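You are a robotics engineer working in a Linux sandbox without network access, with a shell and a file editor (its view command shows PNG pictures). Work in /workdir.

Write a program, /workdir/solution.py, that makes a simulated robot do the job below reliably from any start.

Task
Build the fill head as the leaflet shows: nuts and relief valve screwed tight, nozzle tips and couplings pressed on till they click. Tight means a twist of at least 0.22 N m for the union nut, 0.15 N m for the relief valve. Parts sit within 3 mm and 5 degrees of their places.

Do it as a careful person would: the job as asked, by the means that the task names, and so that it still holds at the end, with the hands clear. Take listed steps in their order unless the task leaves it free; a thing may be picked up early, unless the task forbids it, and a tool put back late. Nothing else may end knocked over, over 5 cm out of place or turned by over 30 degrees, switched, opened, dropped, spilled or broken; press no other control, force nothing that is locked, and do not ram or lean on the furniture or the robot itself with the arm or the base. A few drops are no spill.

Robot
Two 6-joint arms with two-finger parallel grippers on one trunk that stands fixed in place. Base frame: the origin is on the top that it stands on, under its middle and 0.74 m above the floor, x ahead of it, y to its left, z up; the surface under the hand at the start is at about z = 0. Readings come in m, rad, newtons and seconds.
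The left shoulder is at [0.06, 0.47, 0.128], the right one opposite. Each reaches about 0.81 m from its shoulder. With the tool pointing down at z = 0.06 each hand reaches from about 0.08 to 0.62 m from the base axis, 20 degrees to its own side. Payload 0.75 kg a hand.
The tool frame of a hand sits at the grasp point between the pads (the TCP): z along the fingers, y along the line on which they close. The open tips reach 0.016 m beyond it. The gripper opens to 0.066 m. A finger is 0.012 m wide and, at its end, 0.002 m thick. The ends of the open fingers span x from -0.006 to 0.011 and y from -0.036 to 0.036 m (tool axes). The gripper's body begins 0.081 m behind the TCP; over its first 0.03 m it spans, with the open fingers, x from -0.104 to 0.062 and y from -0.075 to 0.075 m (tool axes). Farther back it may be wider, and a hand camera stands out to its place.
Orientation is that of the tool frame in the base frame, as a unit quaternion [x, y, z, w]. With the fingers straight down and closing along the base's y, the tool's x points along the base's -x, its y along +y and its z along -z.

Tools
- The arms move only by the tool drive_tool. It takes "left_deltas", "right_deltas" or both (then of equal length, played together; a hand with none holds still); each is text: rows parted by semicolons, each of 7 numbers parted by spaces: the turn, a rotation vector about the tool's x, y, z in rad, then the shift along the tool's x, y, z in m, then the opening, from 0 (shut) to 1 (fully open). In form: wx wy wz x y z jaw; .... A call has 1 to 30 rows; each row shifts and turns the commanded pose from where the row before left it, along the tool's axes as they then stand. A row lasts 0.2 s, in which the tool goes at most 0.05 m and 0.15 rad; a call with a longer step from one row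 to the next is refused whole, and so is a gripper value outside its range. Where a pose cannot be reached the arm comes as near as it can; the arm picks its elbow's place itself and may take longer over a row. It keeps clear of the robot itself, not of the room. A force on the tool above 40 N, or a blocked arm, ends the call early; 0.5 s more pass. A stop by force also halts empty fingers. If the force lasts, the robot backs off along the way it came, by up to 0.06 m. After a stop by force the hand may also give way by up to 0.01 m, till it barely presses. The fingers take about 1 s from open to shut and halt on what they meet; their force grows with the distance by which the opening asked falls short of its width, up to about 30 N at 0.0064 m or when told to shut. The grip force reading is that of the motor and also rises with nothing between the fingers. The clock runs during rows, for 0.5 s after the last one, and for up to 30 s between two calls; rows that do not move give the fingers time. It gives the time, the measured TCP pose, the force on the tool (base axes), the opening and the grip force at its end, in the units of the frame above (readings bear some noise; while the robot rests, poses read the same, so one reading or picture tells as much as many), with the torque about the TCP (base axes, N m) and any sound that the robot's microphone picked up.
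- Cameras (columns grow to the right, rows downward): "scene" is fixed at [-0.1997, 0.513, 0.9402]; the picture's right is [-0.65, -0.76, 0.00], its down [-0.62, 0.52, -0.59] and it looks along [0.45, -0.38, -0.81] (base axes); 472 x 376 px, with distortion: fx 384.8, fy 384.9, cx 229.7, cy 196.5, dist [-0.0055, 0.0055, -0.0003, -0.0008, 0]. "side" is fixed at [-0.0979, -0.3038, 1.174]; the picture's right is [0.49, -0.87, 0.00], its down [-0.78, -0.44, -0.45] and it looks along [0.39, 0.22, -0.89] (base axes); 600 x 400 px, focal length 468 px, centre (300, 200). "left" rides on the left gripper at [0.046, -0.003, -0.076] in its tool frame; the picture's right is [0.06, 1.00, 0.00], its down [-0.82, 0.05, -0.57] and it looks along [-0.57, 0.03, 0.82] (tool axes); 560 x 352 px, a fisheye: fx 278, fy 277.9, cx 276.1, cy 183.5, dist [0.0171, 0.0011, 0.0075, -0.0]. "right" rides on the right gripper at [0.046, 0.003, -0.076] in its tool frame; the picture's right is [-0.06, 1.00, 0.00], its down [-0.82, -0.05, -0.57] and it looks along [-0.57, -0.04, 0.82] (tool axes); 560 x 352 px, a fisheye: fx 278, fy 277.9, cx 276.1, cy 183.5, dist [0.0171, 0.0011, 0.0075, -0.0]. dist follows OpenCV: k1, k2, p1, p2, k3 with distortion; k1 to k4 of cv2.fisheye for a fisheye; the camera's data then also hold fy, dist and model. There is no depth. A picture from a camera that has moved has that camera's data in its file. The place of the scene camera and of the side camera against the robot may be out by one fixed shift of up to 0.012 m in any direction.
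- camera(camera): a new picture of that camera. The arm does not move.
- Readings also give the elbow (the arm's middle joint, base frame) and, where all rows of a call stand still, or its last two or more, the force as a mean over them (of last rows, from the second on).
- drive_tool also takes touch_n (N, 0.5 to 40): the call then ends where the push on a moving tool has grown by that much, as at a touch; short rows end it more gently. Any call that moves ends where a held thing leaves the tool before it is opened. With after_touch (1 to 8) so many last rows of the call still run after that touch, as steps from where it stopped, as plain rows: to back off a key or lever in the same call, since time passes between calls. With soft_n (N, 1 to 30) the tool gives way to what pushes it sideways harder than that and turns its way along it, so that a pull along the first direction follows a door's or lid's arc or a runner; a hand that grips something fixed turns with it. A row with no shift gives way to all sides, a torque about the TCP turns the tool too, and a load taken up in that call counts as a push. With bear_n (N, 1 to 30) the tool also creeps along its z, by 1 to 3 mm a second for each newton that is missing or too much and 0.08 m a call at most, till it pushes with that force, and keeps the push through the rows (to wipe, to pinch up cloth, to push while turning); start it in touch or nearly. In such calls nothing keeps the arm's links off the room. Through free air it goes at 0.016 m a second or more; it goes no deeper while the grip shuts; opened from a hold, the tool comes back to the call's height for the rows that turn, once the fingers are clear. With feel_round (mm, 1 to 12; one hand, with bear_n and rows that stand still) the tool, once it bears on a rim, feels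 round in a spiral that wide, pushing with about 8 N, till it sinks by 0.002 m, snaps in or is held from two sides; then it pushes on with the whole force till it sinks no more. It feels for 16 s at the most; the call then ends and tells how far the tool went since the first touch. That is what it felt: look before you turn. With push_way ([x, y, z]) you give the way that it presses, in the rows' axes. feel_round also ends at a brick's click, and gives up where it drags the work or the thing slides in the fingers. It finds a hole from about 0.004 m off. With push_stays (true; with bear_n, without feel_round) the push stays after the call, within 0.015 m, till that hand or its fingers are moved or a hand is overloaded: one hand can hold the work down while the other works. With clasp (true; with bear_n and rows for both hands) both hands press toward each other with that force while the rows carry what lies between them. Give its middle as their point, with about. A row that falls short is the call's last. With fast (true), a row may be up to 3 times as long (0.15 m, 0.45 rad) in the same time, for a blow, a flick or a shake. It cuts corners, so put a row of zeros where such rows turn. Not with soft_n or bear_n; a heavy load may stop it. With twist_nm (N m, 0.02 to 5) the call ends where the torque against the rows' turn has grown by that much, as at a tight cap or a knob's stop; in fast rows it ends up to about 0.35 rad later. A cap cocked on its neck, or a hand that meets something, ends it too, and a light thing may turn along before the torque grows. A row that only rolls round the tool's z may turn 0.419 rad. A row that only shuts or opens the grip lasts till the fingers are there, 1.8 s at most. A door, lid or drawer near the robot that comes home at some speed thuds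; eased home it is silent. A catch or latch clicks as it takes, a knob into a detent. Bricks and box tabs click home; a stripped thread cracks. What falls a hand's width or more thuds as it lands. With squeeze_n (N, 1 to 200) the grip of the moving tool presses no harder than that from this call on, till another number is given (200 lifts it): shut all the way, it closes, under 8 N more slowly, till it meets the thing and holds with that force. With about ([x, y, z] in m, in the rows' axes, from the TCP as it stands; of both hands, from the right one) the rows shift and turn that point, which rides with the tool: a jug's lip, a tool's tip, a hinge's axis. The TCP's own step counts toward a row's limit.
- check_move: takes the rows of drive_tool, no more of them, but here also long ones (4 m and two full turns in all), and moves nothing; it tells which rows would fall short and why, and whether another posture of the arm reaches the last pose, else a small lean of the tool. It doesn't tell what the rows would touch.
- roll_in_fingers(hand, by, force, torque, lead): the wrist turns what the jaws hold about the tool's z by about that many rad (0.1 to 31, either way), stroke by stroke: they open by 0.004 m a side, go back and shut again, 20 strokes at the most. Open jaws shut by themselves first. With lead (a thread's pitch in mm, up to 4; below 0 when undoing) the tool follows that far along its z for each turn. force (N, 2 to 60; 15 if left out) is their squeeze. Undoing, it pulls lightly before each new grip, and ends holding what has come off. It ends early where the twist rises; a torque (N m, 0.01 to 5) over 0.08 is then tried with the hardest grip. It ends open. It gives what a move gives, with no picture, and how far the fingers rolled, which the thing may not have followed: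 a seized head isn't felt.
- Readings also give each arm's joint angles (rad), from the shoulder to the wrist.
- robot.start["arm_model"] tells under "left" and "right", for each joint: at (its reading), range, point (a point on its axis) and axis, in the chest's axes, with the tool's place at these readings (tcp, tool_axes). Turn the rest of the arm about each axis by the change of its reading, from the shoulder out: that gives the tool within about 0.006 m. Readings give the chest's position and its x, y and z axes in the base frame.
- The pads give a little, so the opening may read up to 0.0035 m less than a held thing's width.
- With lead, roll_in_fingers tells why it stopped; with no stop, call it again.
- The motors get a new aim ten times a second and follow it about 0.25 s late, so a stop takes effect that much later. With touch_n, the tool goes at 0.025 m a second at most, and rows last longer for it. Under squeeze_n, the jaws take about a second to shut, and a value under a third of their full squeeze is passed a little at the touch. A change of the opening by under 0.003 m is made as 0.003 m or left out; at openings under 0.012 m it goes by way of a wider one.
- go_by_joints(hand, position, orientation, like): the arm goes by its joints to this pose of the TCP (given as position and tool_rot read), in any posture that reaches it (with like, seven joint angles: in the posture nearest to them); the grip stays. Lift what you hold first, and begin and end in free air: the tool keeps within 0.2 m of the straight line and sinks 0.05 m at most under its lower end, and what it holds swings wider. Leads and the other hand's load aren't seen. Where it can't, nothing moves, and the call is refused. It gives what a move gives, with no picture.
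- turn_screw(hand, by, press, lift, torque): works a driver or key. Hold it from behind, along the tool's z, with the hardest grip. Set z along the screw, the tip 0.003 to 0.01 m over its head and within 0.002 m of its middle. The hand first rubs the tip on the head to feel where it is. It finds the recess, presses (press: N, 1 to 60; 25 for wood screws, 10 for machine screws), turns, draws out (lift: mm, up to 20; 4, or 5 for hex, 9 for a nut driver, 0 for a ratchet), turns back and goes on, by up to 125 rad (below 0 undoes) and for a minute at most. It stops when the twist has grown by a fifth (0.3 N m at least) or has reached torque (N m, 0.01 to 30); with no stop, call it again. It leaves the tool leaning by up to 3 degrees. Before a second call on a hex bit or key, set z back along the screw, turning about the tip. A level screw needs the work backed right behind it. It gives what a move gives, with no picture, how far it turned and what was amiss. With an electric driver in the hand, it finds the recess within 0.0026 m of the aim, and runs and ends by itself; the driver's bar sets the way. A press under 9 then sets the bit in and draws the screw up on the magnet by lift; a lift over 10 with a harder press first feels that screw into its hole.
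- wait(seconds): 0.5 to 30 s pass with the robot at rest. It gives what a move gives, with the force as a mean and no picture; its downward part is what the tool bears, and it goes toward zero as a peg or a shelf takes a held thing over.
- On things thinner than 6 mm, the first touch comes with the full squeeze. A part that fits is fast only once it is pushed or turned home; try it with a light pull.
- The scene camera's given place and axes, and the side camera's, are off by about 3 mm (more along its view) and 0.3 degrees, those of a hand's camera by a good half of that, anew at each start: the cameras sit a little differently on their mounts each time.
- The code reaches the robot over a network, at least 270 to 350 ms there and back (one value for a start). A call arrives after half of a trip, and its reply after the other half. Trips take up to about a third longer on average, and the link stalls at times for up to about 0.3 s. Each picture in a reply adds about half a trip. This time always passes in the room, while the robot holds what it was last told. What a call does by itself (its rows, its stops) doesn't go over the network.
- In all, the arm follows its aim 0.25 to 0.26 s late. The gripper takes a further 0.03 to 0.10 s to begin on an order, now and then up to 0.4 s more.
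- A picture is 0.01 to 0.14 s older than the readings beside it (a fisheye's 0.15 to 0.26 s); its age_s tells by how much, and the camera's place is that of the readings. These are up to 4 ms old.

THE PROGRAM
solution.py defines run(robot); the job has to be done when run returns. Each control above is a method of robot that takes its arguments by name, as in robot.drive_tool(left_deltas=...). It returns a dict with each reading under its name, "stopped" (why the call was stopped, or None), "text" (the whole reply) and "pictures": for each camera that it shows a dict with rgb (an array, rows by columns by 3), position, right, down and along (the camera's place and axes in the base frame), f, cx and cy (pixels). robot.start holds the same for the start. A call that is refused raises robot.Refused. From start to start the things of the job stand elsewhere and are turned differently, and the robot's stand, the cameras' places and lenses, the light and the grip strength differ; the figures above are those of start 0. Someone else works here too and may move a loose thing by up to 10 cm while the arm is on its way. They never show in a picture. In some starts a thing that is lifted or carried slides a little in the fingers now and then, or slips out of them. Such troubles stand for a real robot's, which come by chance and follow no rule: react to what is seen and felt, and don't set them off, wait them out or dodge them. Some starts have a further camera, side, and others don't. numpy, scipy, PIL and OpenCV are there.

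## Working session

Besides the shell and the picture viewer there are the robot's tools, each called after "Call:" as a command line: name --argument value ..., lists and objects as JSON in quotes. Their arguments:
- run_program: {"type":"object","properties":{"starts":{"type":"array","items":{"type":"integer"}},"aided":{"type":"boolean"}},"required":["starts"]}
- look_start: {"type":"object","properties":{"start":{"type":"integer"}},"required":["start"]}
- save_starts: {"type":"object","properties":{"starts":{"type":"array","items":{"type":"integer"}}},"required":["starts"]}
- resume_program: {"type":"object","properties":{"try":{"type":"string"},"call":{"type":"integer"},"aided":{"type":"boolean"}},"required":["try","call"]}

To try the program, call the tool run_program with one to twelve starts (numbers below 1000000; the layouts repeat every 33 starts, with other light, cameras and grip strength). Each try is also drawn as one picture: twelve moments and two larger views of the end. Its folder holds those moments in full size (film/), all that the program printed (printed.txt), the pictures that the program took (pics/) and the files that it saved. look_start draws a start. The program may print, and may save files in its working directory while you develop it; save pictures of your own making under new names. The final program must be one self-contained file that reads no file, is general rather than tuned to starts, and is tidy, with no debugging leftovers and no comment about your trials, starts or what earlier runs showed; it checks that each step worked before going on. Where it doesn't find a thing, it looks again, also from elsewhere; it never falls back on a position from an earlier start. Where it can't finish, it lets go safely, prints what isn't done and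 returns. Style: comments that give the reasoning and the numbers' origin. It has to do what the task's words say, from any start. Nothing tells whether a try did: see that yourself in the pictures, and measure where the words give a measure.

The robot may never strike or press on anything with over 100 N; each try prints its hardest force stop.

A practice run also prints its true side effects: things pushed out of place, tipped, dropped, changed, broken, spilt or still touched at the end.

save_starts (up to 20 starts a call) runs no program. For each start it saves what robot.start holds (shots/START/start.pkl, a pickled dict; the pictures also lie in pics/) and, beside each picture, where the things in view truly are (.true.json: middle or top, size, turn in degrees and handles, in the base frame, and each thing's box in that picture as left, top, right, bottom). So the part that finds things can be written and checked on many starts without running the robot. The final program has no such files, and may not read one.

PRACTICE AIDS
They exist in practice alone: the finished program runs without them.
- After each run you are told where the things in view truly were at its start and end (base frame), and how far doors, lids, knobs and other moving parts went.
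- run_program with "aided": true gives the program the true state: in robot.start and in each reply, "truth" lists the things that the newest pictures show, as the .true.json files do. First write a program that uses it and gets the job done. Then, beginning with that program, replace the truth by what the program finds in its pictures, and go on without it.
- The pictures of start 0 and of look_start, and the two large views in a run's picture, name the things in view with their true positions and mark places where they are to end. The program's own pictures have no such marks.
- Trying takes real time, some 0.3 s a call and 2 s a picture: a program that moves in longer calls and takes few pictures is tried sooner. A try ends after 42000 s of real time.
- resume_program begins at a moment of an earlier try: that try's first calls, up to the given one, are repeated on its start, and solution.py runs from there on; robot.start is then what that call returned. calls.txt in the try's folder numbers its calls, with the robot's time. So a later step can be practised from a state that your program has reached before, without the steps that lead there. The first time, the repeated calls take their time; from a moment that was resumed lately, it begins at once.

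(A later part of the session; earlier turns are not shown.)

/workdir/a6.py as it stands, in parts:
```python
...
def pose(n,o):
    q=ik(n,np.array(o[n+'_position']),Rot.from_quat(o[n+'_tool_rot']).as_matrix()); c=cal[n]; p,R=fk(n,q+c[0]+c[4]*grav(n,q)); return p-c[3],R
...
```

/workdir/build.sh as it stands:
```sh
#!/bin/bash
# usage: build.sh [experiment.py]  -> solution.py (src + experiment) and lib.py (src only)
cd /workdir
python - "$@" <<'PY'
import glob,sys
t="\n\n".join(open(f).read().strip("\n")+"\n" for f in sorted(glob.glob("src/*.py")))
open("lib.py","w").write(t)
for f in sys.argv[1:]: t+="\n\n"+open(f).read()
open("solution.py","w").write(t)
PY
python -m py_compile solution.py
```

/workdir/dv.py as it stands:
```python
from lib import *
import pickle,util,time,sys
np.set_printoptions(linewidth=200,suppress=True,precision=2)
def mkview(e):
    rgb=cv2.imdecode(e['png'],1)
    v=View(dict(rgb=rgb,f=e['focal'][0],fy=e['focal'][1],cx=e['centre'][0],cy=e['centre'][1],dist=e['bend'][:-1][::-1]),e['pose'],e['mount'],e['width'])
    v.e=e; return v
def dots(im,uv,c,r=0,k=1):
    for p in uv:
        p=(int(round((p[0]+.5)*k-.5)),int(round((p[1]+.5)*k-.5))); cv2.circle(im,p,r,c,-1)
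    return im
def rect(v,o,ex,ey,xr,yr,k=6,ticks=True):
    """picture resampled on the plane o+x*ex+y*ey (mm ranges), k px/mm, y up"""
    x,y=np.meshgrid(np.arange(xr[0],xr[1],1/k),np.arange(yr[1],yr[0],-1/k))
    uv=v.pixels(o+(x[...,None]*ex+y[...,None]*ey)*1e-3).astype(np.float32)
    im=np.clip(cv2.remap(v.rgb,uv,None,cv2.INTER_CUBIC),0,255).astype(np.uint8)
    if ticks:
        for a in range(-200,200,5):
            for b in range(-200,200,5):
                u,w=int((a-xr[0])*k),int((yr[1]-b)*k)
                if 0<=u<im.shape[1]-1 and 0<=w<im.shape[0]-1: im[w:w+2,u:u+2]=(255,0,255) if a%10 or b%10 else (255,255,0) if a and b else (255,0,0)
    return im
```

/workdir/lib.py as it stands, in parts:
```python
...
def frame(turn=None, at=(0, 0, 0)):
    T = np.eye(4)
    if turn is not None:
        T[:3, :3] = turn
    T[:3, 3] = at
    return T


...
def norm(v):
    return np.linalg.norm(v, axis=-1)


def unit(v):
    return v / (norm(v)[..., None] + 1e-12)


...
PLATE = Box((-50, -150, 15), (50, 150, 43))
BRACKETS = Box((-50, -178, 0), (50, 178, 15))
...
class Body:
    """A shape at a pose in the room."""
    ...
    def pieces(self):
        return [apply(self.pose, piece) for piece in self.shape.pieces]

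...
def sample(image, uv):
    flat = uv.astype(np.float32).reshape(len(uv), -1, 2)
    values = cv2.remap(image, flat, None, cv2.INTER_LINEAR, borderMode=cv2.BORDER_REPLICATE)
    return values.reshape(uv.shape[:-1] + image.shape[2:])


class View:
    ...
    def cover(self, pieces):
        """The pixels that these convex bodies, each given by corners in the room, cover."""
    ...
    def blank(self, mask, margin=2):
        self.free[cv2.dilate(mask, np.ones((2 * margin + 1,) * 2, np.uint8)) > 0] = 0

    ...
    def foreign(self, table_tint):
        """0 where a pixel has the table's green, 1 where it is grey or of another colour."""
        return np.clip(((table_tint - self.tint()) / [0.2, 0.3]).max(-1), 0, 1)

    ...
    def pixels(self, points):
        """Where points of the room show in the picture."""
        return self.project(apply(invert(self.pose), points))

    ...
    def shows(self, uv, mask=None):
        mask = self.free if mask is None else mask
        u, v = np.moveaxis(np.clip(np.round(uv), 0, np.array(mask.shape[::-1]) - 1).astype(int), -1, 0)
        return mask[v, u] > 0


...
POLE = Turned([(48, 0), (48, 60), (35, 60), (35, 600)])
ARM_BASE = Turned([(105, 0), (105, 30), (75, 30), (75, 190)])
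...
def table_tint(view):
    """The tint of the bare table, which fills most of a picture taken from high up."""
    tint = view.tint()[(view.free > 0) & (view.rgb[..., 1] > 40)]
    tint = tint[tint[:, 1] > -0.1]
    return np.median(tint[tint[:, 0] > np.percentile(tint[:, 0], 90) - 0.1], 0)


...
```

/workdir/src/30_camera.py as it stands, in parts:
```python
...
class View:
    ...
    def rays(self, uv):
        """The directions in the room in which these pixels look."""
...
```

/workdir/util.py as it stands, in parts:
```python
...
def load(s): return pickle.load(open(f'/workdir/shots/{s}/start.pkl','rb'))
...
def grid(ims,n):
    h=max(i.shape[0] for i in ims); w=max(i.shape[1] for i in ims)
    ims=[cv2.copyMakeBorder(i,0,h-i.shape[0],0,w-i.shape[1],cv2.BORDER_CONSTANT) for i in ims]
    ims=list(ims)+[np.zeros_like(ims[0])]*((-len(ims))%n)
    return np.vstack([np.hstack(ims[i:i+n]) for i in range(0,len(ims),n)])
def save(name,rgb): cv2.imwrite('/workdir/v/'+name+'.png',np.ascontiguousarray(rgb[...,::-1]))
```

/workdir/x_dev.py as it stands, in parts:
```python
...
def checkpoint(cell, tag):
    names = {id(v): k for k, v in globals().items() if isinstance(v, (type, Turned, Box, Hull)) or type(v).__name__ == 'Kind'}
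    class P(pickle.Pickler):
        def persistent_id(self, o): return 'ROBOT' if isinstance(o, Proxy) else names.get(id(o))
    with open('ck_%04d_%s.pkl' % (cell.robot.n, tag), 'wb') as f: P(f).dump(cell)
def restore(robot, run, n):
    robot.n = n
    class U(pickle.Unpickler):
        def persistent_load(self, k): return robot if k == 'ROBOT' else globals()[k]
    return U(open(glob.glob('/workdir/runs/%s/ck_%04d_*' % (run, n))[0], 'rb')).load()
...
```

View /workdir/v/m.png

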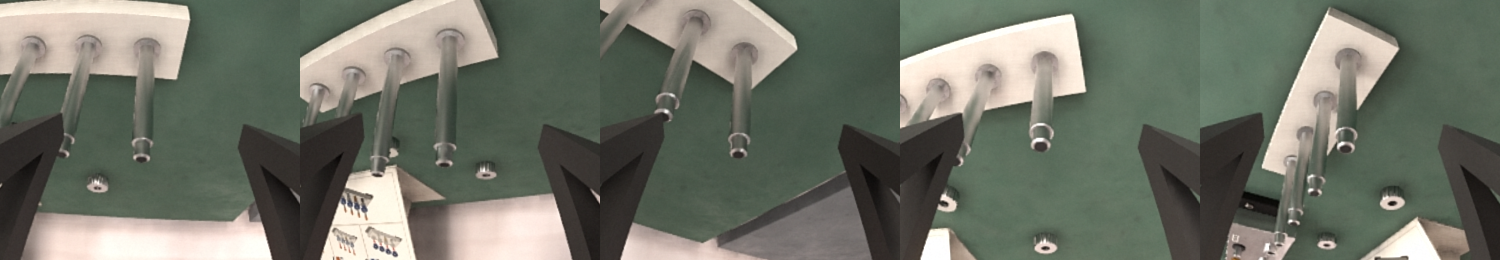

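View /workdir/v/m1.png

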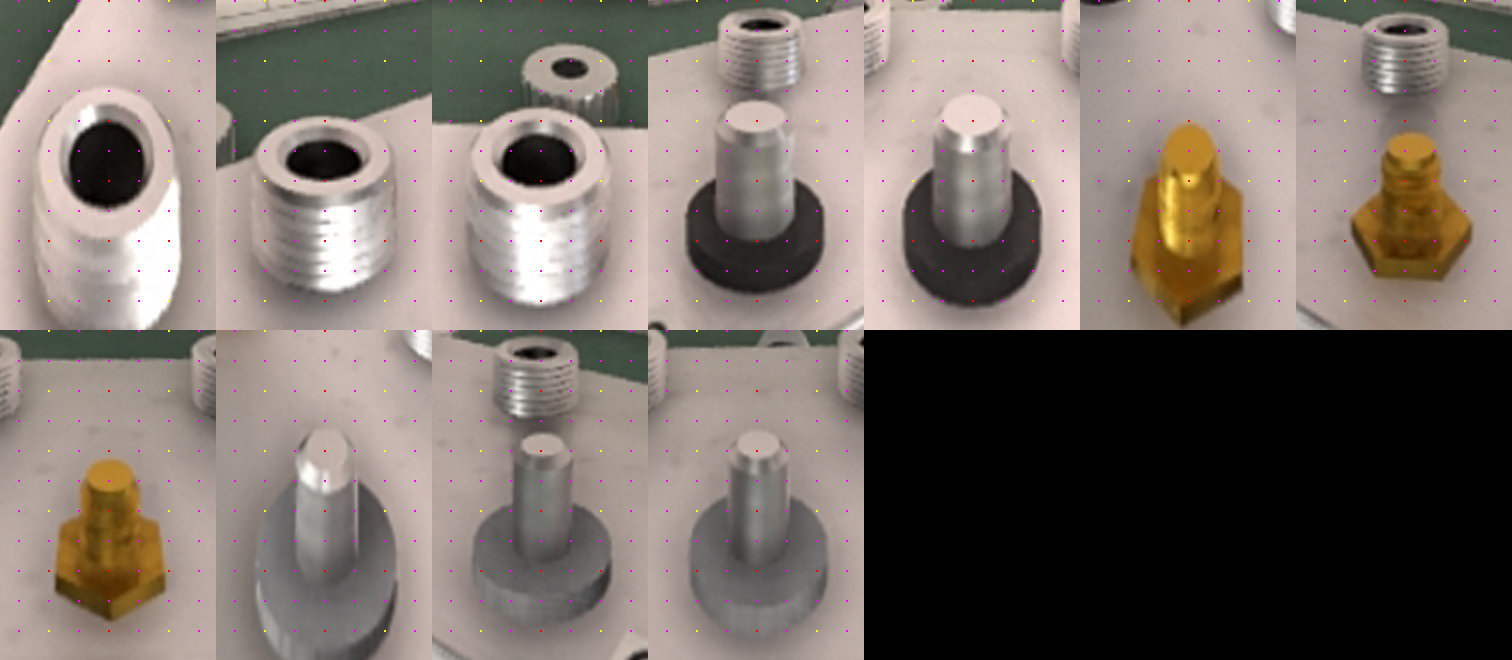

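```bash
cd /workdir && python -c "
from dv import *
D=pickle.load(open('runs/010_start0/log.pkl','rb')); L=D['log']
def tri(obs):
    A=np.zeros((3,3)); b=np.zeros(3)
    for i,uv in obs:
        v=mkview(L[i]); d=v.rays(np.array(uv,float)); Pm=np.eye(3)-np.outer(d,d); A+=Pm; b+=Pm@v.pose[:3,3]
    return np.linalg.solve(A,b)
p=tri([(0,(142+130,158)),(1,(444-300+130,162)),(2,(738-600+130,153)),(3,(1042-900+130,146)),(4,(1346-1200+130,148))]); print(p*1e3); p[2]=0
ims=[]
for i in (0,1,2):
    v=mkview(L[i]); d=unit((p-v.pose[:3,3])*[1,1,0]); ims.append(rect(v,p,np.cross(d,Z),Z,(-18,18),(0,130)))
b=np.array([.368,-.359,0]); B=[]
for i in (26,27,28,29):
    v=mkview(L[i]); d=unit((b-v.pose[:3,3])*[1,1,0]); B.append(rect(v,b,np.cross(d,Z),Z,(-35,35),(-15,50))); print(unit(v.pose[:3,3]-b)[2])
util.save('m',np.hstack([util.grid(ims,3),util.grid(B,2)]))
ims=[]
for i,z in ((5,13),(6,13),(7,13),(9,13),(23,13),(24,9),(25,9),(30,13),(31,13),(32,13)):
    v=mkview(L[i]); p=np.array(L[i]['p']); ims.append(rect(v,p,-Y,X,(-35,35),(-35,35),5)); print(i,unit(v.pose[:3,3]-p))
util.save('m1',util.grid(ims,5))
"
```

```text
[323.11 344.49 121.3 ]
0.8526295636801401
0.5183405147838103
0.5364166410988606
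0.6700823710272686
5 [-0.   -0.02  1.  ]
6 [ 0.01 -0.02  1.  ]
7 [0.12 0.26 0.96]
9 [-0.06  0.72  0.69]
23 [-0.71  0.02  0.7 ]
24 [-0.43 -0.66  0.62]
25 [-0.62  0.36  0.7 ]
30 [-0.02 -0.01  1.  ]
31 [-0.01 -0.01  1.  ]
32 [ 0.48 -0.04  0.88]
```

View /workdir/v/m.png

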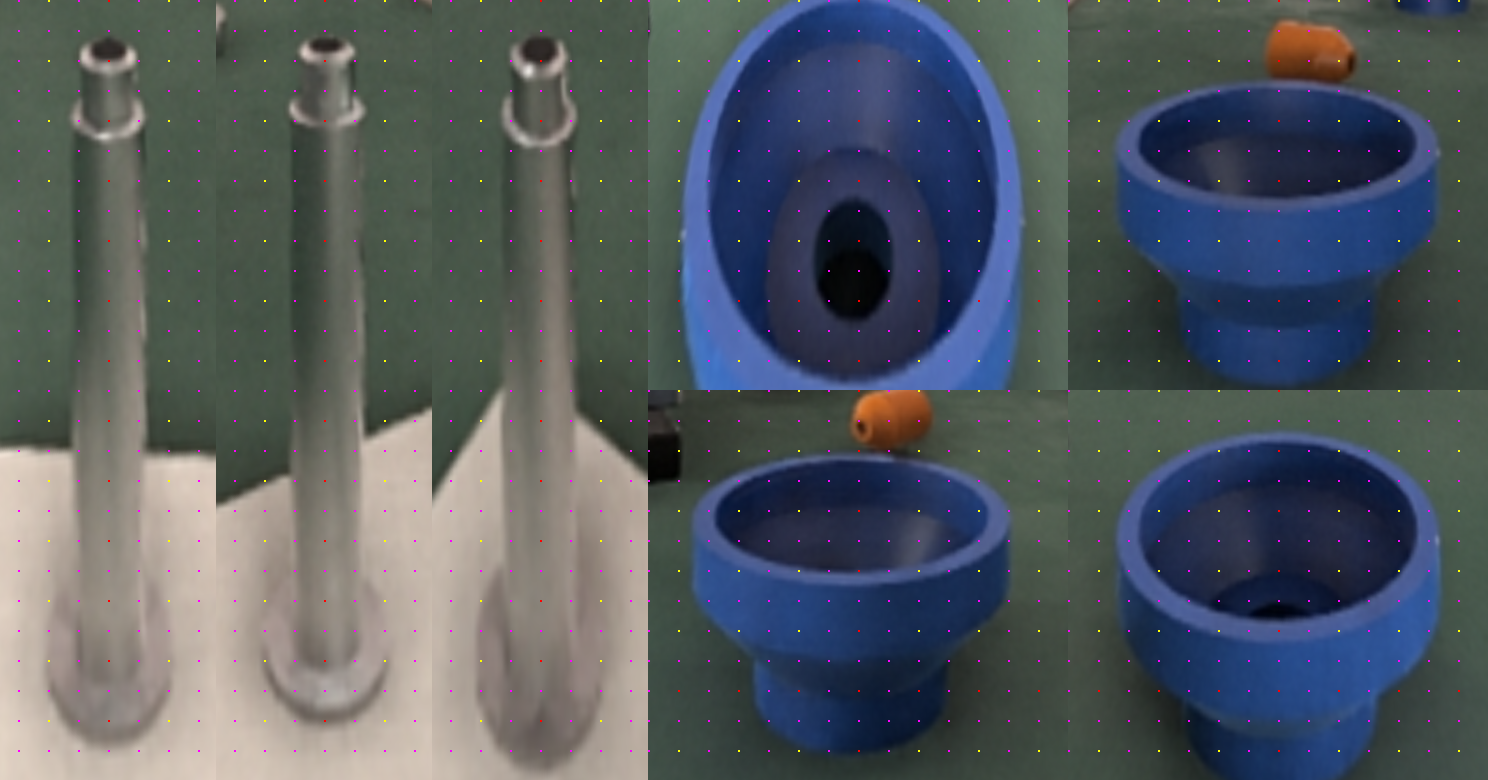

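View /workdir/v/m1.png

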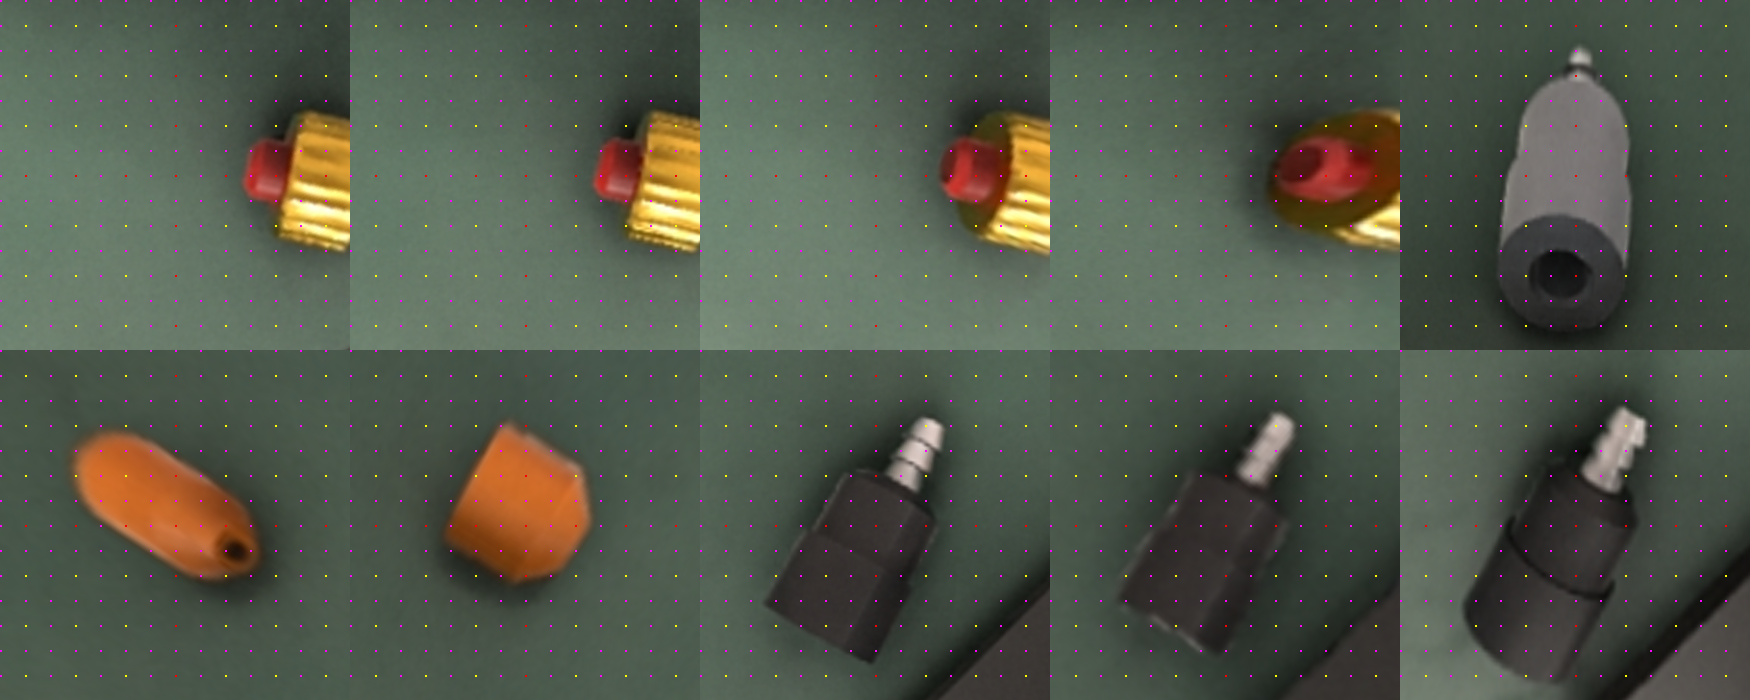

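```bash
cd /workdir
cat > t2.py <<'EOF'
from dv import *
out=[]
for s in (0,1,3):
  D=pickle.load(open(f'runs/009_start{s}/log.pkl','rb')); M=D['manifold']
  step=.002; x,y=np.meshgrid(np.arange(0.72,-0.08,-step),np.arange(0.62,-0.72,-step),indexing='ij'); P=np.stack([x,y,0*x+0.014],-1)
  W=np.zeros(x.shape); F=W.copy(); C=np.zeros(x.shape+(3,)); t=time.time()
  V=[mkview(e) for e in D['log'] if e['tag']=='survey']
  T={k:np.median([table_tint(v) for v in V if v.e['side']==k],0) for k in('left','right')}
  for v in V:
    for b in [Body(PLATE,M),Body(BRACKETS,M),Body(POLE,frame())]+[Body(ARM_BASE,frame(at=(.06,k*.47,0))) for k in(1,-1)]: v.blank(v.cover(b.pieces()),1)
    uv=v.pixels(P); d=v.pose[:3,3]-P; w=(d[...,2]/norm(d))**6*v.shows(uv); W+=w; F+=w*sample(v.foreign(T[v.e['side']]).astype(np.float32),uv); C+=w[...,None]*sample(v.rgb,uv)
  print(time.time()-t)
  F/=W+1e-6; C/=W[...,None]+1e-6
  out+=[C.astype(np.uint8),np.dstack([F*255,F*255,np.where(W<0.2,128,F*255)]).astype(np.uint8)]
util.save('m',util.grid(out,2))
EOF
python t2.py
```

```text
1.8587939739227295
1.9109551906585693
2.1000044345855713
```

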